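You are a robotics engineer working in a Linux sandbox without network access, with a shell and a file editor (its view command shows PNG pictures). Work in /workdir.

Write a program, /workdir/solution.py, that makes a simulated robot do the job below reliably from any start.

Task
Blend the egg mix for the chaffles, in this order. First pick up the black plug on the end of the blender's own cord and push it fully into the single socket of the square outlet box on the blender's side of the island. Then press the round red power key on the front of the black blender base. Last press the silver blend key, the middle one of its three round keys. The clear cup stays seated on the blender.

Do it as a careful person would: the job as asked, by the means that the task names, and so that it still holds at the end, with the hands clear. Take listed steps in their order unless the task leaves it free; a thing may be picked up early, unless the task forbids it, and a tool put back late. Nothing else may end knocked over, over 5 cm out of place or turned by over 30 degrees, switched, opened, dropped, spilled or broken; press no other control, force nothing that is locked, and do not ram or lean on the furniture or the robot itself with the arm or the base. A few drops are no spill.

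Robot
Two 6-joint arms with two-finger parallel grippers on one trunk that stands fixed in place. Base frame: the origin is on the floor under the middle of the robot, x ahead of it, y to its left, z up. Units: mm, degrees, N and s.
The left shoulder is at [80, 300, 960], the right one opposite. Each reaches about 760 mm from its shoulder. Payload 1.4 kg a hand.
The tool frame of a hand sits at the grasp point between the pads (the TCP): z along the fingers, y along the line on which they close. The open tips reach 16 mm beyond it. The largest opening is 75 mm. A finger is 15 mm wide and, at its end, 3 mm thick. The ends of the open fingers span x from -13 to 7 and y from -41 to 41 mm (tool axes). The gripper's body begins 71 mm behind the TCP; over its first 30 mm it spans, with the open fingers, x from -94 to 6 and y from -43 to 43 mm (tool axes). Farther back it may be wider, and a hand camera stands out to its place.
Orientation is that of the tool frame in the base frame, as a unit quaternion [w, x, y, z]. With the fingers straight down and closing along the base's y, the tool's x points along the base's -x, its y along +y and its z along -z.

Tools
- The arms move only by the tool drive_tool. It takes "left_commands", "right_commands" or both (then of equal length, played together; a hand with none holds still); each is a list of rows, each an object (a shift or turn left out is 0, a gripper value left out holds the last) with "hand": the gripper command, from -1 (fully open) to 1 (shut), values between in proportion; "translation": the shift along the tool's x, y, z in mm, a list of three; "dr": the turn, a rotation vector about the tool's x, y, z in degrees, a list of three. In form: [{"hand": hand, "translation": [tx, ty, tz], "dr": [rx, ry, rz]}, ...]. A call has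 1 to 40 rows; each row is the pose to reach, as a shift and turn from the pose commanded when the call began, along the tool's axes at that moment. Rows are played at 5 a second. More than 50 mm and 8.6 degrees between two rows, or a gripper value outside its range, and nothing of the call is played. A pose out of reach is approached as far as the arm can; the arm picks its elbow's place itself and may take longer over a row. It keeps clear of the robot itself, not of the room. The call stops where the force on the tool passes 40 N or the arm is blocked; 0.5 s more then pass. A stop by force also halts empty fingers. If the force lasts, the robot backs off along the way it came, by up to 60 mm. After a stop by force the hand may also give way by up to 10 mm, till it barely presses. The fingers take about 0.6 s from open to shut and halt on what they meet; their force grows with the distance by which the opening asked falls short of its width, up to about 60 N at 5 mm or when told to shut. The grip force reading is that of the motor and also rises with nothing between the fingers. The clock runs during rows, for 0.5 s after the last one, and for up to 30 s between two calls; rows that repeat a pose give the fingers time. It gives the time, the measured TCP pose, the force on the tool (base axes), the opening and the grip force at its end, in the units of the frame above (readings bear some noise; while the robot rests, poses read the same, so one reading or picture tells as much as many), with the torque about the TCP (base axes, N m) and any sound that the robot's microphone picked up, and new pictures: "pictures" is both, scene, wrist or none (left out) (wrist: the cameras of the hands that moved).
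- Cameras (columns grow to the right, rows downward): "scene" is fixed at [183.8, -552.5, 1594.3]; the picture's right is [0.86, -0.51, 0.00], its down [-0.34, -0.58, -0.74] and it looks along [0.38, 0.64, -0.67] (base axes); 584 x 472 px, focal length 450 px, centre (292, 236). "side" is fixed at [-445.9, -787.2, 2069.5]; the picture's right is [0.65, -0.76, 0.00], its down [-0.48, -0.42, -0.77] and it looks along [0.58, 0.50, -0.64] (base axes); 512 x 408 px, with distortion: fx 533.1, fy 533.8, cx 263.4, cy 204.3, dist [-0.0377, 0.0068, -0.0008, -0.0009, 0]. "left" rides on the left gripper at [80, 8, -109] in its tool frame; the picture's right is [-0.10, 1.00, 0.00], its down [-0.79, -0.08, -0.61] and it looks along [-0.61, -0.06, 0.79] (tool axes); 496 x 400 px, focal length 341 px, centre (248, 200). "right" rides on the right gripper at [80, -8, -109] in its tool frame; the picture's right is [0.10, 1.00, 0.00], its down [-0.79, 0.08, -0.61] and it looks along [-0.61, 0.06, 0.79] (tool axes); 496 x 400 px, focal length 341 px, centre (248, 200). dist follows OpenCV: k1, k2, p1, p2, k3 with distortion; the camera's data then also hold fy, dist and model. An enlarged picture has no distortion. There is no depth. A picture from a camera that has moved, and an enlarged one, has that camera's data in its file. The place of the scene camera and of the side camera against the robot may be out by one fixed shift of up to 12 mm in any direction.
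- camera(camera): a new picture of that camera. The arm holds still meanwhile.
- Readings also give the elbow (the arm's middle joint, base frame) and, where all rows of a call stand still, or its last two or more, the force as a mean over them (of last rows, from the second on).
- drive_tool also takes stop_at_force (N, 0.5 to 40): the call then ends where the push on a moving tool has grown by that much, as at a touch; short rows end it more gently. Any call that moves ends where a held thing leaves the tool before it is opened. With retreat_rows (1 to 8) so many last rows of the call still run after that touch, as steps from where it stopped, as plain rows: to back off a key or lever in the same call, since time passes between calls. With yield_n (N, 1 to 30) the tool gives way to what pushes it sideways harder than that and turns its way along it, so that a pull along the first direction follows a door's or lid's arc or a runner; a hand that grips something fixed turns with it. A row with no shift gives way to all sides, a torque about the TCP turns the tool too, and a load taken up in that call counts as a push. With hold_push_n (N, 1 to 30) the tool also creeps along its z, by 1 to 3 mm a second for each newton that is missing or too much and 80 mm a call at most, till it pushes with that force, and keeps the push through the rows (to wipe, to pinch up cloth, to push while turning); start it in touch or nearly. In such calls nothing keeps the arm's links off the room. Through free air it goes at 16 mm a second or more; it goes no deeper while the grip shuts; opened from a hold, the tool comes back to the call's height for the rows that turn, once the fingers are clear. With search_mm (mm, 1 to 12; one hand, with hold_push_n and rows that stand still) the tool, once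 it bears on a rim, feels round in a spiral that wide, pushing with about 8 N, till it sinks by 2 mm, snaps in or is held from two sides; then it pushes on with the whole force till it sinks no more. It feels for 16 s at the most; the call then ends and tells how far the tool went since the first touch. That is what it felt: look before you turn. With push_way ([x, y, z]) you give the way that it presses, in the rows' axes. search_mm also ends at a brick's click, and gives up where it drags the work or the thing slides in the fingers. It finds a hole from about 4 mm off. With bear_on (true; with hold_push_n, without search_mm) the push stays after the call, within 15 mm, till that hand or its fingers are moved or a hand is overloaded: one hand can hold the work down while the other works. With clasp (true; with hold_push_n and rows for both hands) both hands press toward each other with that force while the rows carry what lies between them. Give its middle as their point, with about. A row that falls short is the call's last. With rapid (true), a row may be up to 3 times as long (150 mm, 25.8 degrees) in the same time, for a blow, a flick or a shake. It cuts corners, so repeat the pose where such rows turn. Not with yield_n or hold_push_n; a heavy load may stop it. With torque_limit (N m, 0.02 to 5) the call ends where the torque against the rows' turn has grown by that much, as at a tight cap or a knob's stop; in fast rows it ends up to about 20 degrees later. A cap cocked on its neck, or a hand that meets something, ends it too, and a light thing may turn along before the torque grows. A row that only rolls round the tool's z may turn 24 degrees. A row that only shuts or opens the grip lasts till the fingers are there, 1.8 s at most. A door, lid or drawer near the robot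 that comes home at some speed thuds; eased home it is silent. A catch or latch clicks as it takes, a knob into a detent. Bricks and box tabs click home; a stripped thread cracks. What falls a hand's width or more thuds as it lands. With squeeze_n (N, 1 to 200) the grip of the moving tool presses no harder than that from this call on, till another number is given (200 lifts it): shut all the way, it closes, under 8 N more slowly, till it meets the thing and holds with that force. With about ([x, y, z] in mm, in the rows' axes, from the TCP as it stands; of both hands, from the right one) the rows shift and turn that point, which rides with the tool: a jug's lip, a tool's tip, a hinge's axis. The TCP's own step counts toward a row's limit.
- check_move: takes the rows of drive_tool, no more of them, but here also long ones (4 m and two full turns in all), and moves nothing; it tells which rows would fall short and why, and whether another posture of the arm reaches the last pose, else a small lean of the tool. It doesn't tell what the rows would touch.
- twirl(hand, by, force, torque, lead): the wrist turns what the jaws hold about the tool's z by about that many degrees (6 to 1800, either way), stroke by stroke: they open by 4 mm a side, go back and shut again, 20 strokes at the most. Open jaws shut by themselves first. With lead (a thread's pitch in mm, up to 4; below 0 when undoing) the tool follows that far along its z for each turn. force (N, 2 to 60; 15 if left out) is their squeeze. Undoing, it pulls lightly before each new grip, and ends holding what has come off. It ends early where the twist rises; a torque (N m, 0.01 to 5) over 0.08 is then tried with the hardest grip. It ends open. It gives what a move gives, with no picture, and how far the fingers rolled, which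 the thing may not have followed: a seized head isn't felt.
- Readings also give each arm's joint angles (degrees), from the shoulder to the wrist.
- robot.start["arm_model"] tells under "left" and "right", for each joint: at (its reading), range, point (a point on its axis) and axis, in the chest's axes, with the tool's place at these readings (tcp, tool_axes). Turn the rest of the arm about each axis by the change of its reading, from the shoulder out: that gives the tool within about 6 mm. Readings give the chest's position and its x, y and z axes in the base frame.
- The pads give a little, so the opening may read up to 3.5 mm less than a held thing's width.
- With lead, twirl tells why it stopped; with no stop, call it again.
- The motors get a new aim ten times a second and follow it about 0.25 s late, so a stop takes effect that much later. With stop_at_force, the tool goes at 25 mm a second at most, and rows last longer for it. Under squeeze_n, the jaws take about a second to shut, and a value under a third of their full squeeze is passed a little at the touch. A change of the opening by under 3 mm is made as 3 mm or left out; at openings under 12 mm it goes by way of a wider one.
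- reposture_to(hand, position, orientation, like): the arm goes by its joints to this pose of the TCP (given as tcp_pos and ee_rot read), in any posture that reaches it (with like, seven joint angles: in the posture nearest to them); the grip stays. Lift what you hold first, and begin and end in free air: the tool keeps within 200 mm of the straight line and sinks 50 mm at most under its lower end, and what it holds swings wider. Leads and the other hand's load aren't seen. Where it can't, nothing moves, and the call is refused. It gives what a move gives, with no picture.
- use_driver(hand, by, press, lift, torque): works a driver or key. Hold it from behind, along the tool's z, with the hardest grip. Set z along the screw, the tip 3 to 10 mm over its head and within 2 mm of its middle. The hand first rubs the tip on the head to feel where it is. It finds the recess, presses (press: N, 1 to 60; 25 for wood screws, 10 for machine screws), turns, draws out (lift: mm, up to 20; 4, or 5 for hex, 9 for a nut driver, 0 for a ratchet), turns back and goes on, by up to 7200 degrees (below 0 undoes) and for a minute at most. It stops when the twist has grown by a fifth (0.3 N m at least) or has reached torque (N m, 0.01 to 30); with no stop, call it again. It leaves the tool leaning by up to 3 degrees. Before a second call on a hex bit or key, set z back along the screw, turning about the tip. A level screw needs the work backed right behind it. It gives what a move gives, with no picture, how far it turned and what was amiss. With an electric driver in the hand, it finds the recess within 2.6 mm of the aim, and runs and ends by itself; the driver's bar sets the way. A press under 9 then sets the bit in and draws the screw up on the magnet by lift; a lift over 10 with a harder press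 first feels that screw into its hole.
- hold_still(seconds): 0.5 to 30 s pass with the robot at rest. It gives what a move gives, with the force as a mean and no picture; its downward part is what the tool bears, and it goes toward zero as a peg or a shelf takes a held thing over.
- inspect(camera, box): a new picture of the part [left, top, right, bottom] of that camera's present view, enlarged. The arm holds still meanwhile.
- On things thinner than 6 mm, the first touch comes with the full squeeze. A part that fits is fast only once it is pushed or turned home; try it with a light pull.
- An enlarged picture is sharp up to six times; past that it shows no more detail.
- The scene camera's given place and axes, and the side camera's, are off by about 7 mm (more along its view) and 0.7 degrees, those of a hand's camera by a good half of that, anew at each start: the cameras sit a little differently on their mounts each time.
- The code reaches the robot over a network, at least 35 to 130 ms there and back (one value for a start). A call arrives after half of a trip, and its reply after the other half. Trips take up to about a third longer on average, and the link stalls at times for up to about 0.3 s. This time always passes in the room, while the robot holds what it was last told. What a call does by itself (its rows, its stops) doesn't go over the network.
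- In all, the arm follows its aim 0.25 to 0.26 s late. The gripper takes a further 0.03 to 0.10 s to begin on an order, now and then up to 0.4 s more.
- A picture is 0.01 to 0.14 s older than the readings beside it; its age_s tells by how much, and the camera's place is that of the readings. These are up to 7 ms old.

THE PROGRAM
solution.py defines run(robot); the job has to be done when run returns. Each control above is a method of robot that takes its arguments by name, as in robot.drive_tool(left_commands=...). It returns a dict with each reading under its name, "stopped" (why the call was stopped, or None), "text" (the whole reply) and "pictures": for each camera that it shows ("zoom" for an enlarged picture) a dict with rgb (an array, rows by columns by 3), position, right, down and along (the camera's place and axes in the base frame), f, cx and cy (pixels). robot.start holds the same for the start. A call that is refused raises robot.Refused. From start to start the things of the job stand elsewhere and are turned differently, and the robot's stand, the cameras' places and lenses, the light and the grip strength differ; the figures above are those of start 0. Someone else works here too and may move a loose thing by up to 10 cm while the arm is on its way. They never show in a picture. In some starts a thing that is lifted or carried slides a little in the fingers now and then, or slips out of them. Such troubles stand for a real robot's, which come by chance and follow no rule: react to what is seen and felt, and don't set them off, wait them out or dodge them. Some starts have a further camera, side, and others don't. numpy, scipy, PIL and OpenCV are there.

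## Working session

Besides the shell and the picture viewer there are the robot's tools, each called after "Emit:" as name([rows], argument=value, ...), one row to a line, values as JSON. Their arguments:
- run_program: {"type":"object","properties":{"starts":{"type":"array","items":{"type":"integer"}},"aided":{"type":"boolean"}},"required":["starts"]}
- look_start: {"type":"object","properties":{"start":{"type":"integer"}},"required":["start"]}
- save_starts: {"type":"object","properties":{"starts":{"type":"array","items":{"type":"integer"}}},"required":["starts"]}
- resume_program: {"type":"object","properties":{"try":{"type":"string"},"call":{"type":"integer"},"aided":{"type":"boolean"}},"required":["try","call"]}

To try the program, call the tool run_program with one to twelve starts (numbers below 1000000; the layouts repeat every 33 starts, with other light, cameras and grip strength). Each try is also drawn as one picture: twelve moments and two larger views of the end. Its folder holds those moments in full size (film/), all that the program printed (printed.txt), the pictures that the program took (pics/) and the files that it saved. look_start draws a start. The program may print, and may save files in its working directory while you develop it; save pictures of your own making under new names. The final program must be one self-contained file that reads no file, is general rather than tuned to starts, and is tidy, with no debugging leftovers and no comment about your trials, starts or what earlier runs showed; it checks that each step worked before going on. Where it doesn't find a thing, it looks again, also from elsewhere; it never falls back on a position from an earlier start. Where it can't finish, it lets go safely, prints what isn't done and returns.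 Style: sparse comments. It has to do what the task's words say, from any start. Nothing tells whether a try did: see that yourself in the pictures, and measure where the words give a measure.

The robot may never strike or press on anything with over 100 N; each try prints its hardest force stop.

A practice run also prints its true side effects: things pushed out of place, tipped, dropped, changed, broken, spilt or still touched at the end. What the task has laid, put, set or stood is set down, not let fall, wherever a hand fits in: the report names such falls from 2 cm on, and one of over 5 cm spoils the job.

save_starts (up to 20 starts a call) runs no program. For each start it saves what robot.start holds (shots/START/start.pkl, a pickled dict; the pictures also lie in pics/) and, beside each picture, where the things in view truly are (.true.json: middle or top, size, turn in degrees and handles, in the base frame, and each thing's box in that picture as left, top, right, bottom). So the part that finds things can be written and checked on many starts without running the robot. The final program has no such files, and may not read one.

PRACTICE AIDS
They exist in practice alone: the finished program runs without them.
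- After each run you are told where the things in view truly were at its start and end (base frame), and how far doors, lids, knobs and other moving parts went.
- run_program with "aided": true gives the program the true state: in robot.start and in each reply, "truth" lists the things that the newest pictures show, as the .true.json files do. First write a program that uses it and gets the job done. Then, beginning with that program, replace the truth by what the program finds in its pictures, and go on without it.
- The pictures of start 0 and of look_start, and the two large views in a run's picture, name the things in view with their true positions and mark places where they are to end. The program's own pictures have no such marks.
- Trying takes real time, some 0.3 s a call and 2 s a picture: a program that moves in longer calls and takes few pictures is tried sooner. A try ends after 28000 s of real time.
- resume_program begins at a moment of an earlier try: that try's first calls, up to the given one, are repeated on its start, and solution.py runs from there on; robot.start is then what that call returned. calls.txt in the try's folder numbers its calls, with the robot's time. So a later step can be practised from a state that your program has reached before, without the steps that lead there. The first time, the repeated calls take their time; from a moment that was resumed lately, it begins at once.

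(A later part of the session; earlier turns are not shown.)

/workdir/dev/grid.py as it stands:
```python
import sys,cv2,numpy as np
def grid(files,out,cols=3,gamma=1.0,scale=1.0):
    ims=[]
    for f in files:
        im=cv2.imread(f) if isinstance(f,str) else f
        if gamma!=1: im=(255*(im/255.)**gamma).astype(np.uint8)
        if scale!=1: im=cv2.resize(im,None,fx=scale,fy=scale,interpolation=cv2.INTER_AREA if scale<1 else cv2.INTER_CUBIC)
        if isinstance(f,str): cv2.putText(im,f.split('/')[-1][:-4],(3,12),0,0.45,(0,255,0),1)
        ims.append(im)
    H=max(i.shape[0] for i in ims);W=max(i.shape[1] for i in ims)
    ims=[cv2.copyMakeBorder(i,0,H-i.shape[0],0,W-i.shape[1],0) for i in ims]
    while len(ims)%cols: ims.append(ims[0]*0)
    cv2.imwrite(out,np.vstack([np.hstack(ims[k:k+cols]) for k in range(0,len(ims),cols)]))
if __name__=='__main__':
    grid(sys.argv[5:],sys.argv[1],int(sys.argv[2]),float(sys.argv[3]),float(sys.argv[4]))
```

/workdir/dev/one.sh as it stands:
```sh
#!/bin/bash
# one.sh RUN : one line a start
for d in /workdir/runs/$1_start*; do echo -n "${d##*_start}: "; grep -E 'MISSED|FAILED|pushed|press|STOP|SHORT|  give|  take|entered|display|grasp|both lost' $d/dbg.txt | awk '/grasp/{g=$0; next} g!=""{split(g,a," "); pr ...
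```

Emit:
run_program(starts=[90,81,114,116,117,127,119,112,100,103,107,122], aided=true)

```text
start 90: the program ran to its end; ended at 104 s after 79 calls; force stops 0; side effects: none; picture: runs/033_start90/film.png
truly, at the start (base frame, mm): blender plug middle [559.0, 11.0, 947.0], turned 166.0 degrees; socket middle [624.0, 349.0, 948.0], turned 135.0 degrees; power key middle [655.0, -51.0, 1016.0], slid to -0.0 (shut 0.0, open 2.0); blend key middle [682.0, -75.0, 1016.0], slid to -0.0 (shut 0.0, open 2.0); blender cord middle [630.0, 111.0, 936.0]; measuring jug middle [747.0, 422.0, 986.0], turned 135.0 degrees; pulse key middle [710.0, -98.0, 1016.0], slid to -0.0 (shut 0.0, open 2.0)
truly, at the end (base frame, mm): blender plug middle [624.0, 349.0, 974.0], turned 135.0 degrees; socket middle [624.0, 349.0, 948.0], turned 135.0 degrees; power key middle [655.0, -51.0, 1016.0], slid to -0.0 (shut 0.0, open 2.0); blend key middle [682.0, -75.0, 1016.0], slid to -0.0 (shut 0.0, open 2.0); measuring jug middle [747.0, 422.0, 986.0], turned 135.0 degrees; blender cord middle [699.0, 214.0, 943.0]; pulse key middle [710.0, -98.0, 1016.0], slid to -0.0 (shut 0.0, open 2.0); blender lid middle [756.0, 10.0, 1107.0], turned 139.0 degrees; blender cup middle [756.0, 10.0, 1195.0], turned 139.0 degrees; blender base middle [740.0, -3.0, 1020.0], turned 139.0 degrees
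truly, parts that move: power key slides from 0 (shut) to 2 (open) mm: -0 at the start, -0 to -0 on the way, -0 at the end; blend key slides from 0 (shut) to 2 (open) mm: -0 at the start, -0 to -0 on the way, -0 at the end; pulse key slides from 0 (shut) to 2 (open) mm: -0 at the start, -0 to -0 on the way, -0 at the end

start 81: the program ran to its end; ended at 376 s after 217 calls; force stops 0; side effects: none; picture: runs/033_start81/film.png
truly, at the start (base frame, mm): blender plug middle [600.0, 139.0, 929.0], turned 33.0 degrees; socket middle [624.0, 349.0, 948.0], turned 135.0 degrees; power key middle [655.0, -51.0, 1016.0], slid to -0.0 (shut 0.0, open 2.0); blend key middle [682.0, -75.0, 1016.0], slid to -0.0 (shut 0.0, open 2.0); blender cord middle [669.0, 151.0, 928.0]; measuring jug middle [747.0, 422.0, 986.0], turned 135.0 degrees; pulse key middle [710.0, -98.0, 1016.0], slid to -0.0 (shut 0.0, open 2.0)
truly, at the end (base frame, mm): blender plug middle [655.0, 111.0, 939.0], turned 15.0 degrees; socket middle [624.0, 349.0, 948.0], turned 135.0 degrees; power key middle [659.0, -50.0, 1016.0], slid to -0.0 (shut 0.0, open 2.0); blend key middle [686.0, -73.0, 1016.0], slid to -0.0 (shut 0.0, open 2.0); blender cup middle [760.0, 11.0, 1195.0], turned 139.0 degrees; blender lid middle [760.0, 11.0, 1107.0], turned 139.0 degrees; blender cord middle [681.0, 143.0, 931.0]; blender base middle [744.0, -2.0, 1020.0], turned 139.0 degrees; pulse key middle [713.0, -97.0, 1016.0], slid to -0.0 (shut 0.0, open 2.0); measuring jug middle [747.0, 422.0, 986.0], turned 135.0 degrees
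truly, parts that move: power key slides from 0 (shut) to 2 (open) mm: -0 at the start, -0 to -0 on the way, -0 at the end; blend key slides from 0 (shut) to 2 (open) mm: -0 at the start, -0 to -0 on the way, -0 at the end; pulse key slides from 0 (shut) to 2 (open) mm: -0 at the start, -0 to -0 on the way, -0 at the end
Not done: the plug is not in the socket: the plug is held out of reach

start 114: the program ran to its end; ended at 402 s after 265 calls; force stops 0; side effects: none; picture: runs/033_start114/film.png
truly, at the start (base frame, mm): blender plug middle [600.0, 139.0, 929.0], turned 33.0 degrees; socket middle [624.0, 349.0, 948.0], turned 135.0 degrees; power key middle [655.0, -51.0, 1016.0], slid to -0.0 (shut 0.0, open 2.0); blend key middle [682.0, -75.0, 1016.0], slid to -0.0 (shut 0.0, open 2.0); blender cord middle [669.0, 151.0, 928.0]; measuring jug middle [747.0, 422.0, 986.0], turned 135.0 degrees; pulse key middle [710.0, -98.0, 1016.0], slid to -0.0 (shut 0.0, open 2.0)
truly, at the end (base frame, mm): blender plug middle [608.0, 205.0, 690.0], turned 19.0 degrees; socket middle [624.0, 349.0, 948.0], turned 135.0 degrees; power key middle [655.0, -51.0, 1016.0], slid to -0.0 (shut 0.0, open 2.0); blend key middle [682.0, -75.0, 1016.0], slid to -0.0 (shut 0.0, open 2.0); blender lid middle [756.0, 10.0, 1107.0], turned 139.0 degrees; blender base middle [740.0, -3.0, 1020.0], turned 139.0 degrees; pulse key middle [710.0, -98.0, 1016.0], slid to -0.0 (shut 0.0, open 2.0); blender cord middle [639.0, 190.0, 828.0]; blender cup middle [756.0, 10.0, 1195.0], turned 139.0 degrees
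truly, parts that move: power key slides from 0 (shut) to 2 (open) mm: -0 at the start, -0 to -0 on the way, -0 at the end; blend key slides from 0 (shut) to 2 (open) mm: -0 at the start, -0 to -0 on the way, -0 at the end; pulse key slides from 0 (shut) to 2 (open) mm: -0 at the start, -0 to -0 on the way, -0 at the end
Not done: the plug is not in the socket: the plug cannot be gripped where it lies

start 116: the program ran to its end; ended at 264 s after 185 calls; force stops 0; side effects: none; picture: runs/033_start116/film.png
truly, at the start (base frame, mm): blender plug middle [640.0, 163.0, 928.0], turned 53.0 degrees; socket middle [624.0, 349.0, 948.0], turned 135.0 degrees; power key middle [655.0, -51.0, 1016.0], slid to -0.0 (shut 0.0, open 2.0); blend key middle [682.0, -75.0, 1016.0], slid to -0.0 (shut 0.0, open 2.0); blender cord middle [688.0, 162.0, 931.0]; measuring jug middle [747.0, 422.0, 986.0], turned 135.0 degrees; pulse key middle [710.0, -98.0, 1016.0], slid to -0.0 (shut 0.0, open 2.0)
truly, at the end (base frame, mm): blender plug middle [625.0, 348.0, 974.0], turned 135.0 degrees; socket middle [624.0, 349.0, 948.0], turned 135.0 degrees; power key middle [655.0, -51.0, 1016.0], slid to -0.0 (shut 0.0, open 2.0); blend key middle [682.0, -75.0, 1016.0], slid to -0.0 (shut 0.0, open 2.0); blender cord middle [643.0, 263.0, 961.0]; pulse key middle [710.0, -98.0, 1016.0], slid to -0.0 (shut 0.0, open 2.0); measuring jug middle [747.0, 422.0, 986.0], turned 135.0 degrees
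truly, parts that move: power key slides from 0 (shut) to 2 (open) mm: -0 at the start, -0 to -0 on the way, -0 at the end; blend key slides from 0 (shut) to 2 (open) mm: -0 at the start, -0 to -0 on the way, -0 at the end; pulse key slides from 0 (shut) to 2 (open) mm: -0 at the start, -0 to -0 on the way, -0 at the end

start 117: the program ran to its end; ended at 200 s after 137 calls; force stops 0; side effects: none; picture: runs/033_start117/film.png
truly, at the start (base frame, mm): blender plug middle [540.0, -25.0, 929.0], turned 129.0 degrees; socket middle [624.0, 278.0, 948.0], turned 135.0 degrees; power key middle [655.0, -122.0, 1016.0], slid to -0.0 (shut 0.0, open 2.0); blend key middle [682.0, -145.0, 1016.0], slid to -0.0 (shut 0.0, open 2.0); blender cord middle [583.0, 52.0, 879.0]; pulse key middle [710.0, -169.0, 1016.0], slid to -0.0 (shut 0.0, open 2.0); measuring jug middle [747.0, 351.0, 986.0], turned 135.0 degrees; blender base middle [740.0, -74.0, 1020.0], turned 139.0 degrees
truly, at the end (base frame, mm): blender plug middle [624.0, 278.0, 974.0], turned 135.0 degrees; socket middle [624.0, 278.0, 948.0], turned 135.0 degrees; power key middle [655.0, -122.0, 1016.0], slid to -0.0 (shut 0.0, open 2.0); blend key middle [682.0, -145.0, 1016.0], slid to -0.0 (shut 0.0, open 2.0); pulse key middle [710.0, -169.0, 1016.0], slid to -0.0 (shut 0.0, open 2.0); blender cord middle [708.0, 152.0, 947.0]; measuring jug middle [747.0, 351.0, 986.0], turned 135.0 degrees; blender base middle [740.0, -74.0, 1020.0], turned 139.0 degrees; blender lid middle [756.0, -60.0, 1107.0], turned 139.0 degrees
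truly, parts that move: power key slides from 0 (shut) to 2 (open) mm: -0 at the start, -0 to -0 on the way, -0 at the end; blend key slides from 0 (shut) to 2 (open) mm: -0 at the start, -0 to -0 on the way, -0 at the end; pulse key slides from 0 (shut) to 2 (open) mm: -0 at the start, -0 to -0 on the way, -0 at the end

start 127: the program ran to its end; ended at 258 s after 182 calls; force stops 0; side effects: none; picture: runs/033_start127/film.png
truly, at the start (base frame, mm): blender plug middle [569.0, 7.0, 930.0], turned -109.0 degrees; socket middle [660.0, 313.0, 948.0], turned 135.0 degrees; power key middle [691.0, -86.0, 1016.0], slid to -0.0 (shut 0.0, open 2.0); blend key middle [718.0, -110.0, 1016.0], slid to -0.0 (shut 0.0, open 2.0); blender cord middle [631.0, 98.0, 890.0]; pulse key middle [745.0, -134.0, 1016.0], slid to -0.0 (shut 0.0, open 2.0); measuring jug middle [783.0, 387.0, 986.0], turned 135.0 degrees
truly, at the end (base frame, mm): blender plug middle [660.0, 313.0, 974.0], turned 135.0 degrees; socket middle [660.0, 313.0, 948.0], turned 135.0 degrees; power key middle [691.0, -86.0, 1016.0], slid to -0.0 (shut 0.0, open 2.0); blend key middle [718.0, -110.0, 1016.0], slid to -0.0 (shut 0.0, open 2.0); pulse key middle [745.0, -134.0, 1016.0], slid to -0.0 (shut 0.0, open 2.0); blender cord middle [740.0, 192.0, 946.0]; measuring jug middle [783.0, 387.0, 986.0], turned 135.0 degrees
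truly, parts that move: power key slides from 0 (shut) to 2 (open) mm: -0 at the start, -0 to -0 on the way, -0 at the end; blend key slides from 0 (shut) to 2 (open) mm: -0 at the start, -0 to -0 on the way, -0 at the end; pulse key slides from 0 (shut) to 2 (open) mm: -0 at the start, -0 to -0 on the way, -0 at the end

start 119: the program ran to its end; ended at 215 s after 161 calls; force stops 0; side effects: none; picture: runs/033_start119/film.png
truly, at the start (base frame, mm): blender plug middle [612.0, 57.0, 947.0], turned 9.0 degrees; socket middle [624.0, 278.0, 948.0], turned 135.0 degrees; power key middle [655.0, -122.0, 1016.0], slid to -0.0 (shut 0.0, open 2.0); blend key middle [682.0, -145.0, 1016.0], slid to -0.0 (shut 0.0, open 2.0); blender cord middle [614.0, 101.0, 929.0]; pulse key middle [710.0, -169.0, 1016.0], slid to -0.0 (shut 0.0, open 2.0); measuring jug middle [747.0, 351.0, 986.0], turned 135.0 degrees; blender base middle [740.0, -74.0, 1020.0], turned 139.0 degrees
truly, at the end (base frame, mm): blender plug middle [624.0, 278.0, 974.0], turned 135.0 degrees; socket middle [624.0, 278.0, 948.0], turned 135.0 degrees; power key middle [655.0, -122.0, 1016.0], slid to -0.0 (shut 0.0, open 2.0); blend key middle [682.0, -145.0, 1016.0], slid to -0.0 (shut 0.0, open 2.0); pulse key middle [710.0, -169.0, 1016.0], slid to -0.0 (shut 0.0, open 2.0); blender cord middle [708.0, 154.0, 945.0]; measuring jug middle [747.0, 351.0, 986.0], turned 135.0 degrees; blender lid middle [756.0, -60.0, 1107.0], turned 139.0 degrees; blender base middle [740.0, -74.0, 1020.0], turned 139.0 degrees; blender cup middle [756.0, -60.0, 1195.0], turned 139.0 degrees
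truly, parts that move: power key slides from 0 (shut) to 2 (open) mm: -0 at the start, -0 to -0 on the way, -0 at the end; blend key slides from 0 (shut) to 2 (open) mm: -0 at the start, -0 to -0 on the way, -0 at the end; pulse key slides from 0 (shut) to 2 (open) mm: -0 at the start, -0 to -0 on the way, -0 at the end

start 112: the program ran to its end; ended at 299 s after 216 calls; force stops 0; side effects: none; picture: runs/033_start112/film.png
truly, at the start (base frame, mm): blender plug middle [669.0, 80.0, 947.0], turned -31.0 degrees; socket middle [660.0, 313.0, 948.0], turned 135.0 degrees; power key middle [691.0, -86.0, 1016.0], slid to -0.0 (shut 0.0, open 2.0); blend key middle [718.0, -110.0, 1016.0], slid to -0.0 (shut 0.0, open 2.0); blender cord middle [685.0, 137.0, 936.0]; pulse key middle [745.0, -134.0, 1016.0], slid to -0.0 (shut 0.0, open 2.0); measuring jug middle [783.0, 387.0, 986.0], turned 135.0 degrees
truly, at the end (base frame, mm): blender plug middle [659.0, 314.0, 974.0], turned 135.0 degrees; socket middle [660.0, 313.0, 948.0], turned 135.0 degrees; power key middle [691.0, -86.0, 1016.0], slid to -0.0 (shut 0.0, open 2.0); blend key middle [718.0, -110.0, 1016.0], slid to -0.0 (shut 0.0, open 2.0); pulse key middle [745.0, -134.0, 1016.0], slid to -0.0 (shut 0.0, open 2.0); blender cord middle [745.0, 186.0, 946.0]; measuring jug middle [783.0, 387.0, 986.0], turned 135.0 degrees
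truly, parts that move: power key slides from 0 (shut) to 2 (open) mm: -0 at the start, -0 to -0 on the way, -0 at the end; blend key slides from 0 (shut) to 2 (open) mm: -0 at the start, -0 to -0 on the way, -0 at the end; pulse key slides from 0 (shut) to 2 (open) mm: -0 at the start, -0 to -0 on the way, -0 at the end

start 100: the program ran to its end; ended at 151 s after 107 calls; force stops 0; side effects: none; picture: runs/033_start100/film.png
truly, at the start (base frame, mm): blender plug middle [625.0, 89.0, 947.0], turned -90.0 degrees; socket middle [589.0, 313.0, 948.0], turned 135.0 degrees; power key middle [620.0, -86.0, 1016.0], slid to -0.0 (shut 0.0, open 2.0); blend key middle [647.0, -110.0, 1016.0], slid to -0.0 (shut 0.0, open 2.0); blender cord middle [667.0, 132.0, 937.0]; measuring jug middle [712.0, 387.0, 986.0], turned 135.0 degrees; pulse key middle [674.0, -134.0, 1016.0], slid to -0.0 (shut 0.0, open 2.0); blender base middle [704.0, -38.0, 1020.0], turned 139.0 degrees
truly, at the end (base frame, mm): blender plug middle [589.0, 313.0, 974.0], turned 135.0 degrees; socket middle [589.0, 313.0, 948.0], turned 135.0 degrees; power key middle [620.0, -86.0, 1016.0], slid to -0.0 (shut 0.0, open 2.0); blend key middle [647.0, -110.0, 1016.0], slid to -0.0 (shut 0.0, open 2.0); blender cord middle [676.0, 184.0, 953.0]; pulse key middle [674.0, -134.0, 1016.0], slid to -0.0 (shut 0.0, open 2.0); measuring jug middle [712.0, 387.0, 986.0], turned 135.0 degrees; blender base middle [704.0, -38.0, 1020.0], turned 139.0 degrees; blender lid middle [721.0, -25.0, 1107.0], turned 139.0 degrees; blender cup middle [721.0, -25.0, 1195.0], turned 139.0 degrees
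truly, parts that move: power key slides from 0 (shut) to 2 (open) mm: -0 at the start, -0 to -0 on the way, -0 at the end; blend key slides from 0 (shut) to 2 (open) mm: -0 at the start, -0 to -0 on the way, -0 at the end; pulse key slides from 0 (shut) to 2 (open) mm: -0 at the start, -0 to -0 on the way, -0 at the end

start 103: the program ran to its end; ended at 168 s after 121 calls; force stops 0; side effects: none; picture: runs/033_start103/film.png
truly, at the start (base frame, mm): blender plug middle [606.0, 109.0, 947.0], turned -68.0 degrees; socket middle [589.0, 313.0, 948.0], turned 135.0 degrees; power key middle [620.0, -86.0, 1016.0], slid to -0.0 (shut 0.0, open 2.0); blend key middle [647.0, -110.0, 1016.0], slid to -0.0 (shut 0.0, open 2.0); blender cord middle [653.0, 143.0, 937.0]; measuring jug middle [712.0, 387.0, 986.0], turned 135.0 degrees; pulse key middle [674.0, -134.0, 1016.0], slid to -0.0 (shut 0.0, open 2.0); blender base middle [704.0, -38.0, 1020.0], turned 139.0 degrees
truly, at the end (base frame, mm): blender plug middle [589.0, 313.0, 974.0], turned 135.0 degrees; socket middle [589.0, 313.0, 948.0], turned 135.0 degrees; power key middle [620.0, -86.0, 1016.0], slid to -0.0 (shut 0.0, open 2.0); blend key middle [647.0, -110.0, 1016.0], slid to -0.0 (shut 0.0, open 2.0); blender cord middle [679.0, 182.0, 953.0]; pulse key middle [674.0, -134.0, 1016.0], slid to -0.0 (shut 0.0, open 2.0); measuring jug middle [712.0, 387.0, 986.0], turned 135.0 degrees; blender base middle [704.0, -38.0, 1020.0], turned 139.0 degrees; blender lid middle [721.0, -25.0, 1107.0], turned 139.0 degrees
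truly, parts that move: power key slides from 0 (shut) to 2 (open) mm: -0 at the start, -0 to -0 on the way, -0 at the end; blend key slides from 0 (shut) to 2 (open) mm: -0 at the start, -0 to -0 on the way, -0 at the end; pulse key slides from 0 (shut) to 2 (open) mm: -0 at the start, -0 to -0 on the way, -0 at the end

start 107: the program ran to its end; ended at 186 s after 137 calls; force stops 0; side effects: none; picture: runs/033_start107/film.png
truly, at the start (base frame, mm): blender plug middle [559.0, 64.0, 947.0], turned -104.0 degrees; socket middle [589.0, 313.0, 948.0], turned 135.0 degrees; power key middle [620.0, -86.0, 1016.0], slid to -0.0 (shut 0.0, open 2.0); blend key middle [647.0, -110.0, 1016.0], slid to -0.0 (shut 0.0, open 2.0); blender cord middle [630.0, 126.0, 937.0]; measuring jug middle [712.0, 387.0, 986.0], turned 135.0 degrees; pulse key middle [674.0, -134.0, 1016.0], slid to -0.0 (shut 0.0, open 2.0); blender base middle [704.0, -38.0, 1020.0], turned 139.0 degrees
truly, at the end (base frame, mm): blender plug middle [589.0, 314.0, 974.0], turned 135.0 degrees; socket middle [589.0, 313.0, 948.0], turned 135.0 degrees; power key middle [620.0, -86.0, 1016.0], slid to -0.0 (shut 0.0, open 2.0); blend key middle [647.0, -110.0, 1016.0], slid to -0.0 (shut 0.0, open 2.0); pulse key middle [674.0, -134.0, 1016.0], slid to -0.0 (shut 0.0, open 2.0); blender cord middle [672.0, 181.0, 947.0]; measuring jug middle [712.0, 387.0, 986.0], turned 135.0 degrees; blender base middle [704.0, -38.0, 1020.0], turned 139.0 degrees; blender lid middle [721.0, -25.0, 1107.0], turned 139.0 degrees; blender cup middle [721.0, -25.0, 1195.0], turned 139.0 degrees
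truly, parts that move: power key slides from 0 (shut) to 2 (open) mm: -0 at the start, -0 to -0 on the way, -0 at the end; blend key slides from 0 (shut) to 2 (open) mm: -0 at the start, -0 to -0 on the way, -0 at the end; pulse key slides from 0 (shut) to 2 (open) mm: -0 at the start, -0 to -0 on the way, -0 at the end

start 122: the program ran to its end; ended at 156 s after 117 calls; force stops 0; side effects: none; picture: runs/033_start122/film.png
truly, at the start (base frame, mm): blender plug middle [550.0, 10.0, 947.0], turned -120.0 degrees; socket middle [589.0, 313.0, 948.0], turned 135.0 degrees; power key middle [620.0, -86.0, 1016.0], slid to -0.0 (shut 0.0, open 2.0); blend key middle [647.0, -110.0, 1016.0], slid to -0.0 (shut 0.0, open 2.0); blender cord middle [609.0, 104.0, 935.0]; measuring jug middle [712.0, 387.0, 986.0], turned 135.0 degrees; pulse key middle [674.0, -134.0, 1016.0], slid to -0.0 (shut 0.0, open 2.0); blender base middle [704.0, -38.0, 1020.0], turned 139.0 degrees
truly, at the end (base frame, mm): blender plug middle [589.0, 313.0, 974.0], turned 135.0 degrees; socket middle [589.0, 313.0, 948.0], turned 135.0 degrees; power key middle [620.0, -86.0, 1016.0], slid to -0.0 (shut 0.0, open 2.0); blend key middle [647.0, -110.0, 1016.0], slid to -0.0 (shut 0.0, open 2.0); blender cord middle [667.0, 179.0, 944.0]; pulse key middle [674.0, -134.0, 1016.0], slid to -0.0 (shut 0.0, open 2.0); measuring jug middle [712.0, 387.0, 986.0], turned 135.0 degrees; blender base middle [704.0, -38.0, 1020.0], turned 139.0 degrees; blender lid middle [721.0, -25.0, 1107.0], turned 139.0 degrees
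truly, parts that move: power key slides from 0 (shut) to 2 (open) mm: -0 at the start, -0 to -0 on the way, -0 at the end; blend key slides from 0 (shut) to 2 (open) mm: -0 at the start, -0 to -0 on the way, -0 at the end; pulse key slides from 0 (shut) to 2 (open) mm: -0 at the start, -0 to -0 on the way, -0 at the end
```

```bash
cd /workdir; dev/one.sh 033; cat dev/sm.sh; dev/sm.sh 033 81 | cut -c1-190 | head -70
```

```text
100: G(30@19) give take e P29:snap:0.01 k9R k9RUN 
103: G(30@18) give take e P29:snap:0.08 k9R k9RUN 
107: G(30@18) give take e P29:snap:nan k9R k9RUN 
112: G(9@59) give take give take e e s P29:snap:0.08 k9R k9R k9RUN 
114: G(9@59) give [MISSED the plug is held out of reach] give [MISSED the plug is held out of reach] give take [MISSED the plug cannot be lined up with the socket] [MISSED the plug cannot be lined up with the socket] [MISSED the plug cannot be handed over] [MISSED the plug cannot be gripped where it lies] [MISSED the plug cannot be gripped where it lies] [FAILED the plug is not in the socket: the plug cannot be gripped where it lies] Not done: the plug is not in the socket: the plug cannot be gripped where it lies 
116: G(9@59) give take [MISSED the plug cannot be lined up with the socket] e e s P29:nan: s P33:nan: s P37:snap:nan k9R k9RUN 
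117: G(20@18) give [MISSED the plug went out of sight] give [MISSED the plug is held out of reach] give take e s P29:snap:-0.01 k9R k9RUN 
119: G(9@59) give take give take e s P29:snap:-0.14 k9R k9RUN 
122: G(30@18) give take e P29:snap:-0.21 k9R k9RUN 
127: G(20@19) give take [MISSED the plug cannot be lined up with the socket] [MISSED the plug cannot be lined up with the socket] give take [MISSED the plug is held out of reach] take e s P29:snap:nan k9R k9RUN 
81: G(9@59) [MISSED the fingers did not close squarely on the plug] G(30@18) give [MISSED the plug went out of sight] give [MISSED the plug is held out of reach] give [MISSED the plug is held out of reach] give [MISSED the plug is held out of reach] give [MISSED the plug went out of sight] give take [MISSED the plug is held out of reach] [FAILED the plug is not in the socket: the plug is held out of reach] SHORTR SHORTR SHORTR SHORTR Not done: the plug is not in the socket: the plug is held out of reach 
90: G(20@18) e P29:snap:0.14 k9R k9RUN 
#!/bin/bash
# sm.sh run start [from] [count]
grep -E "miss|MISSED|FAILED|give|take|shut|held|grasp|STOP|SHORT|pushed|entered|press" /workdir/runs/$1_start$2/dbg.txt | cut -c1-150 | sed 's/az roll skew slant girth spare room free worth//; s/   */ /g' | awk '{ if ($1=="miss") printf "%s", $2$3" "$4" "$5; else print "\n"$0 }' | grep -v '^$' | tail -n +${3:-1} | head -${4:-40}
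 grasp az -30 tilt 66 roll -90 at 59 skew 2 slant 23 girth 9 spare 38 room 8 free 12 sight 0.7 worth -11 twist -194
 grasp az -30 tilt 66 roll -90 at 59 skew 2 slant 21 girth 9 spare 39 room 2 free 12 sight 0.7 worth -18 twist -193
[-11.439.8 26.7] 
 grasp az -30 tilt 66 roll -90 at 59 skew 2 slant 23 girth 9 spare 39 room 4 free 12 sight 0.7 worth -15 twist -194
[-1.1-3.1 24.1] [5.15.1 6.1] [12.9 -0.3 -15.8][10. -2.7 -15.3][0.4 -0.3 4.8]
78s shut 0.0 | true [615. 123. 928.] 40.0 67
MISSED the fingers did not close squarely on the plug
 grasp az -38 tilt 50 roll 0 at 20 skew 9 slant -17 girth 30 spare 63 room 2 free 11 sight 0.3 worth -27 twist 172
 grasp az -38 tilt 46 roll 0 at 19 skew 5 slant -23 girth 30 spare 51 room 7 free 12 sight 0.2 worth -26 twist 177
[8.9 4.6 71.7]
 grasp az -38 tilt 46 roll 0 at 18 skew 1 slant -23 girth 30 spare 52 room 6 free 12 sight 0.2 worth -24 twist 182
[-2.50.3 52.1] [-8.98.2 22.4] 
SHORT left [ 12.2 2.5 -24.9 1.6 -0.9 1.3] [ 14.1 42.7 64.7 25.3 72.4 -16.6] [-35. 50. 3.] [49. 49.] {}
SHORT left [ 6.4 5.7 -32.2 2.3 0.9 1.4] [ 14.2 43. 65.1 22.9 72.7 -16.6] [-34. 49. 4.] [50. 50.] {}
[1.2 6.3 10.6][4.73.2 1.7] 
SHORT left [-10.6 6.1 -18.8 1.8 3.7 0.2] [ 13.9 48.3 56.2 26.9 72.9 -16.9] [-37. 47. 1.] [41. 41. 41.] {}
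214s shut 29.8 | true [658. 110. 930.] 59.0 65
SHORT left [-4.7 -1.4 29.8 -1.7 -1.1 -1.4] [ 14.1 53.1 40.3 43.4 75.6 -17.3] [-37. 47. 1.] [38. 35. 31. 26. 21. 21.] {}
 give L [-65. 90. 90.] R [60. 90. 90.] cord [ 0.1 1. -0. ] hook [-0. -0. -1.] pad -14.01 5
MISSED the plug went out of sight
 give L [-60. 92. 80.] R [40. 80. 90.] cord [-0. 1. -0.1] hook [-0.1 -0.1 -1. ] pad -14.33 7
[-59.5-6.7 90.2] 
MISSED the plug is held out of reach
 give L [-60. 92. 80.] R [40. 80. 90.] cord [-0. 1. -0.1] hook [-0.1 -0.1 -1. ] pad -14.33 7
[-59.6-5.2 93.2] [-4.4-9. 36.1] 
MISSED the plug is held out of reach
 give L [-71. 85. 76.] R [ 90. 90. 105.] cord [ 0. 1. -0.] hook [-0.3 -0. -1. ] pad -12.0 6
MISSED the plug is held out of reach
 give L [-71. 85. 76.] R [ 90. 90. 105.] cord [ 0. 1. -0.] hook [-0.3 -0. -1. ] pad -12.0 5
[-30.4-6.4 83.1] [27.-7.8 32.7] 
MISSED the plug went out of sight
 give L [-56. 90. 90.] R [30. 90. 90.] cord [-0.3 1. -0. ] hook [-0. -0. -1.] pad -12.9 7
[-54.2-17.6 100.3] [-1.0.5 33.6] [0.4 -4.5 15.7][-3.-2.4 -3.1] [0.3 0.7 -1.
347s shut 22.6 | true [ 585. 94. 1092.] 55.0 94
 held [ 0.2 -0.8 -14. ] -105.47 [-1. -0. -0.] twist 64.82
 take L [ -73. 61. -159.] R [ 20. 100. 60.] cord [ 0. 0.9 -0.4] hook [ 0.3 -0.4 -0.8] [-184. -51. 184.] 20
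 held [ 0.1 -1.4 -14.4] -106.74 [-1. 0. 0.] twist 19.86
SHORT left [ 11. -43. -15.3 -4.9 23.1 4.7] [-5.1 45.4 22. 80.4 30.7 77. ] [ -75. 61. -157.] [ 26. 26. 26. 26. 26. 26. 26. 25. 
MISSED the plug is held out of reach
FAILED the plug is not in the socket: the plug is held out of reach
```

```bash
cd /workdir; cat dev/sh.py | head -40; grep -n "" runs/033_start81/dbg.txt | cut -c1-170 | sed -n 1,75p
```

```text
# sh.py run:start:i,j,k-l ...   montage of kept views
import sys; sys.path.insert(0,'/workdir/dev')
from core import *
from grid import grid
ims=[]; k=.62; cols=6
for a in sys.argv[1:]:
    if a.startswith('k='): k=float(a[2:]); cols=int(1860/(496*k)); continue
    r,n,idx=a.split(':'); K=[x for x in pickle.load(open(f'/workdir/runs/{r}_start{n}/kept.pkl','rb')) if 'plug' in x]
    for part in idx.split(','):
        lo,_,hi=part.partition('-')
        for i in range(int(lo),int(hi or lo)+1):
            if i>=len(K): break
            x=K[i]; v=fat(x['view']); v.hiders=[]
            items=[(PLUG,x['plug'])] if not x['items'] else list(zip([PLUG,SOCKET] if len(x['items'])==2 else [SOCKET if x['tag'].startswith('sock') else PANEL],x['items']))
            im=draw(v,items,k=k)[::-1,::-1].copy(); cv2.putText(im,f"{n}#{i} {x['tag'][:18]}",(2,12),0,.42,(0,255,255),1); ims.append(im)
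grid(ims,'/workdir/view/a.png',cols)
1:calib left 0.94 [ 8.   2.6 -8.2 -0.   0.1  0. ]
2:calib right 0.97 [-1.6 -3.7  7.5  0.   0.1 -0. ]
3:socket 0.95 0.95 [635.9 344.3 973. ] [  0.3  -3.7 -45.5]
4:panel 0.96 [674.1 -75.6 993. ] [ -0.6   5.8 -41.9]
5:9s  survey S [ 3.3 -1.9] -45.5 K [ 3.5 -0.6] -41.9
6:13s  guess 0.76 0.72 0.77 x7 at [600.2 -19.5 977.8] yaw -41 tilt 30 | true [600. 139. 929.] 33.0 67
7:13s  guess 0.76 0.29 0.77 x7 at [606.4 -30.1 987.1] yaw -43 tilt 28 | true [600. 139. 929.] 33.0 67
8:13s #0 guess 0.75 0.45 1.04 x11 at [603.5 126.3 926.6] yaw -147 tilt 71 | true [600. 139. 929.] 33.0 67
9:13s #1 guess 0.75 0.86 1.04 x11 at [611.2 133.1 930.2] yaw -148 tilt 68 | true [600. 139. 929.] 33.0 67
10:13s  guess 0.65 0.65 0.52 x10 at [514.1  46.9 940.8] yaw -103 tilt 58 | true [600. 139. 929.] 33.0 67
11:13s  guess 0.65 0.02 0.52 x10 at [527.1  53.5 920.4] yaw -103 tilt 59 | true [600. 139. 929.] 33.0 67
12:35s #2 guess 0.76 0.61 1.17 x13 at [599.4 141.9 937.5] yaw -148 tilt 67 | true [600. 139. 929.] 33.0 67
13:35s #3 guess 0.76 0.85 1.17 x13 at [615.8 126.1 924.5] yaw -146 tilt 67 | true [600. 139. 929.] 33.0 67
14:35s  guess 0.59 0.22 0.62 x-6 at [680.4 106.9 929.2] yaw -22 tilt 80 | true [600. 139. 929.] 33.0 67
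15:35s  guess 0.59 0.58 0.62 x-6 at [678.7 120.4 949.5] yaw -21 tilt 72 | true [600. 139. 929.] 33.0 67
16:35s  guess 0.56 0.44 0.68 x12 at [691.3 164.3 984.6] yaw -146 tilt 36 | true [600. 139. 929.] 33.0 67
17:35s  guess 0.56 0.36 0.68 x12 at [683.4 155.7 986. ] yaw -142 tilt 40 | true [600. 139. 929.] 33.0 67
18:  grasp az -30 tilt 66 roll -90 at 59 skew 2 slant 23 girth 9 spare 38 room 8 free 12 sight 0.7 worth -11 twist -194
19:58s #4 see left 0.75 0.72 off [-18.7   7.9  16.3 -11.2 -12.8   3.8] at [595.5 134.2 936.8] yaw -141 tilt 84 | true [605. 135. 925.] 35.0 88 ERR [-9.5 -0.8 11.8] RAW [-
20:  grasp az -30 tilt 66 roll -90 at 59 skew 2 slant 21 girth 9 spare 39 room 2 free 12 sight 0.7 worth -18 twist -193
21:   miss [-11.4  39.8  26.7]
22:61s #5 see left 0.66 0.56 off [-10.4   2.8   3.3   1.3   3.8  -2.6] at [585.7 137.3 930.3] yaw -144 tilt 81 | true [608. 132. 928.] 37.0 67 ERR [-22.3   5.3   2.3] RAW
23:  grasp az -30 tilt 66 roll -90 at 59 skew 2 slant 23 girth 9 spare 39 room 4 free 12 sight 0.7 worth -15 twist -194
24:   miss [-1.1 -3.1 24.1]
25:64s #6 see left 0.61 0.55 off [-7.6 -1.8  6.3  0.2 -6.3 -1.3] at [578.1 135.6 932. ] yaw -145 tilt 84 | true [611. 130. 931.] 36.0 62 ERR [-32.9   5.6   1. ] RAW [-31.
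26:   miss [5.1 5.1 6.1]
27:68s #7 see left 0.66 0.56 off [-14.4   0.6   2.6   5.1   1.8   4.5] at [562.9 135.3 935.8] yaw -141 tilt 79 | true [615. 123. 929.] 39.0 66 ERR [-52.1  12.3   6.8] RAW
28:   miss [ 12.9  -0.3 -15.8]
29:72s #8 see left 0.70 0.59 off [-15.    0.7   4.7  -2.4  10.8   5.2] at [547.6 135.3 941.8] yaw -137 tilt 74 | true [615. 123. 928.] 40.0 67 ERR [-67.4  12.3  13.8] RAW
30:   miss [ 10.   -2.7 -15.3]
31:76s #9 see left 0.70 0.56 off [ 2.2 -2.3 -0.5 -1.8  1.   0.6] at [549.8 133.  941.2] yaw -136 tilt 74 | true [615. 123. 928.] 40.0 67 ERR [-65.2  10.   13.2] RAW [-64.
32:   miss [ 0.4 -0.3  4.8]
33:78s  shut 0.0  | true [615. 123. 928.] 40.0 67
34:MISSED the fingers did not close squarely on the plug
35:89s #10 guess 0.68 0.45 1.03 x7 at [612.9 111.8 931.1] yaw -141 tilt 67 | true [615. 123. 928.] 40.0 67
36:89s #11 guess 0.68 0.79 1.03 x7 at [624.3 113.1 923. ] yaw -140 tilt 67 | true [615. 123. 928.] 40.0 67
37:89s  guess 0.52 0.41 0.77 x14 at [557.3 264.3 971.3] yaw -75 tilt 78 | true [615. 123. 928.] 40.0 67
38:89s  guess 0.52 0.53 0.77 x14 at [553.2 250.4 981.7] yaw -73 tilt 86 | true [615. 123. 928.] 40.0 67
39:101s #12 guess 0.71 0.45 1.00 x-6 at [610.3 124.4 939. ] yaw -108 tilt 60 | true [615. 123. 928.] 40.0 67
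40:101s #13 guess 0.71 0.81 1.00 x-6 at [623.9 117.4 926.7] yaw -111 tilt 68 | true [615. 123. 928.] 40.0 67
41:101s  guess 0.62 0.38 0.62 x2 at [ 591.2  -41.4 1008.1] yaw -39 tilt 31 | true [615. 123. 928.] 40.0 67
42:101s  guess 0.62 0.36 0.62 x2 at [587.6 -43.  996.9] yaw -44 tilt 28 | true [615. 123. 928.] 40.0 67
43:101s  guess 0.59 0.66 0.79 x-16 at [529.6  34.9 919.2] yaw -160 tilt 57 | true [615. 123. 928.] 40.0 67
44:101s  guess 0.59 0.42 0.79 x-16 at [546.2  27.8 930.1] yaw -160 tilt 53 | true [615. 123. 928.] 40.0 67
45:118s #14 guess 0.75 0.49 0.97 x8 at [614.9 123.4 933.8] yaw -141 tilt 60 | true [615. 123. 928.] 40.0 67
46:118s #15 guess 0.75 0.73 0.97 x8 at [629.7 110.8 925.4] yaw -134 tilt 64 | true [615. 123. 928.] 40.0 67
47:118s  guess 0.65 0.38 0.89 x14 at [597.5 121.5 947.3] yaw -164 tilt 82 | true [615. 123. 928.] 40.0 67
48:118s  guess 0.65 0.71 0.89 x14 at [619.2 104.4 931.3] yaw -171 tilt 85 | true [615. 123. 928.] 40.0 67
49:118s  guess 0.60 0.54 0.69 x19 at [566.9 195.2 949. ] yaw -180 tilt 67 | true [615. 123. 928.] 40.0 67
50:118s  guess 0.60 0.20 0.69 x19 at [564.8 202.7 955.5] yaw 175 tilt 58 | true [615. 123. 928.] 40.0 67
51:136s #16 guess 0.79 0.51 1.04 x5 at [612.7 126.1 941.6] yaw -139 tilt 66 | true [615. 123. 928.] 40.0 67
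52:136s #17 guess 0.79 0.80 1.04 x5 at [624.9 118.  927.1] yaw -139 tilt 68 | true [615. 123. 928.] 40.0 67
53:136s  guess 0.62 0.64 0.82 x4 at [633.3 311.3 958.2] yaw -134 tilt 70 | true [615. 123. 928.] 40.0 67
54:136s  guess 0.62 0.42 0.82 x4 at [629.  323.7 953. ] yaw -134 tilt 73 | true [615. 123. 928.] 40.0 67
55:136s  guess 0.62 0.40 0.83 x19 at [602.7 119.8 944.3] yaw -162 tilt 78 | true [615. 123. 928.] 40.0 67
56:136s  guess 0.62 0.58 0.83 x19 at [608.9 105.1 938. ] yaw -158 tilt 82 | true [615. 123. 928.] 40.0 67
57:156s  guess 0.66 0.70 0.67 x15 at [524.5  67.3 943.9] yaw 179 tilt 63 | true [615. 123. 928.] 40.0 67
58:156s  guess 0.66 0.06 0.67 x15 at [513.9  55.  949.9] yaw 177 tilt 62 | true [615. 123. 928.] 40.0 67
59:156s #18 guess 0.62 0.56 0.98 x-13 at [624.8 102.8 926.5] yaw -134 tilt 64 | true [615. 123. 928.] 40.0 67
60:156s #19 guess 0.62 0.69 0.98 x-13 at [626.6 109.9 927.4] yaw -139 tilt 68 | true [615. 123. 928.] 40.0 67
61:156s  guess 0.57 0.52 0.53 x0 at [530.4 132.5 949. ] yaw 169 tilt 74 | true [615. 123. 928.] 40.0 67
62:156s  guess 0.57 0.00 0.53 x0 at [527.5 153.  947.9] yaw 168 tilt 79 | true [615. 123. 928.] 40.0 67
63:174s #20 guess 0.68 0.70 1.10 x8 at [620.7 110.8 919.4] yaw -136 tilt 67 | true [615. 123. 928.] 40.0 67
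64:174s #21 guess 0.68 0.81 1.10 x8 at [626.7 123.3 929.7] yaw -137 tilt 66 | true [615. 123. 928.] 40.0 67
65:174s  guess 0.60 0.46 0.67 x-12 at [516.3  26.8 933.1] yaw 33 tilt 26 | true [615. 123. 928.] 40.0 67
66:174s  guess 0.60 0.39 0.67 x-12 at [519.    0.8 943.8] yaw 30 tilt 32 | true [615. 123. 928.] 40.0 67
67:174s  guess 0.54 0.55 0.82 x-1 at [ 574.2  -57.4 1003.9] yaw -56 tilt 38 | true [615. 123. 928.] 40.0 67
68:174s  guess 0.54 0.30 0.82 x-1 at [ 587.4  -60.9 1009.8] yaw -51 tilt 31 | true [615. 123. 928.] 40.0 67
69:  grasp az -38 tilt 50 roll 0 at 20 skew 9 slant -17 girth 30 spare 63 room 2 free 11 sight 0.3 worth -27 twist 172
70:196s #22 see left 0.79 0.74 off [-2.4 11.2 17.9 -2.2 -1.1  4.7] at [617.4 121.4 936.8] yaw -131 tilt 69 | true [615. 123. 928.] 40.0 67 ERR [ 2.4 -1.6  8.8] RAW [ 5.8 
71:  grasp az -38 tilt 46 roll 0 at 19 skew 5 slant -23 girth 30 spare 51 room 7 free 12 sight 0.2 worth -26 twist 177
72:   miss [ 8.9  4.6 71.7]
73:199s #23 see left 0.79 0.76 off [ 8.2 -7.1 -8.6 -4.8  2.9  1.3] at [625.7 114.5 920.3] yaw -129 tilt 70 | true [624. 120. 925.] 47.0 87 ERR [ 1.7 -5.5 -4.7] RAW [ 4.1 
74:  grasp az -38 tilt 46 roll 0 at 18 skew 1 slant -23 girth 30 spare 52 room 6 free 12 sight 0.2 worth -24 twist 182
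75:   miss [-2.5  0.3 52.1]
```

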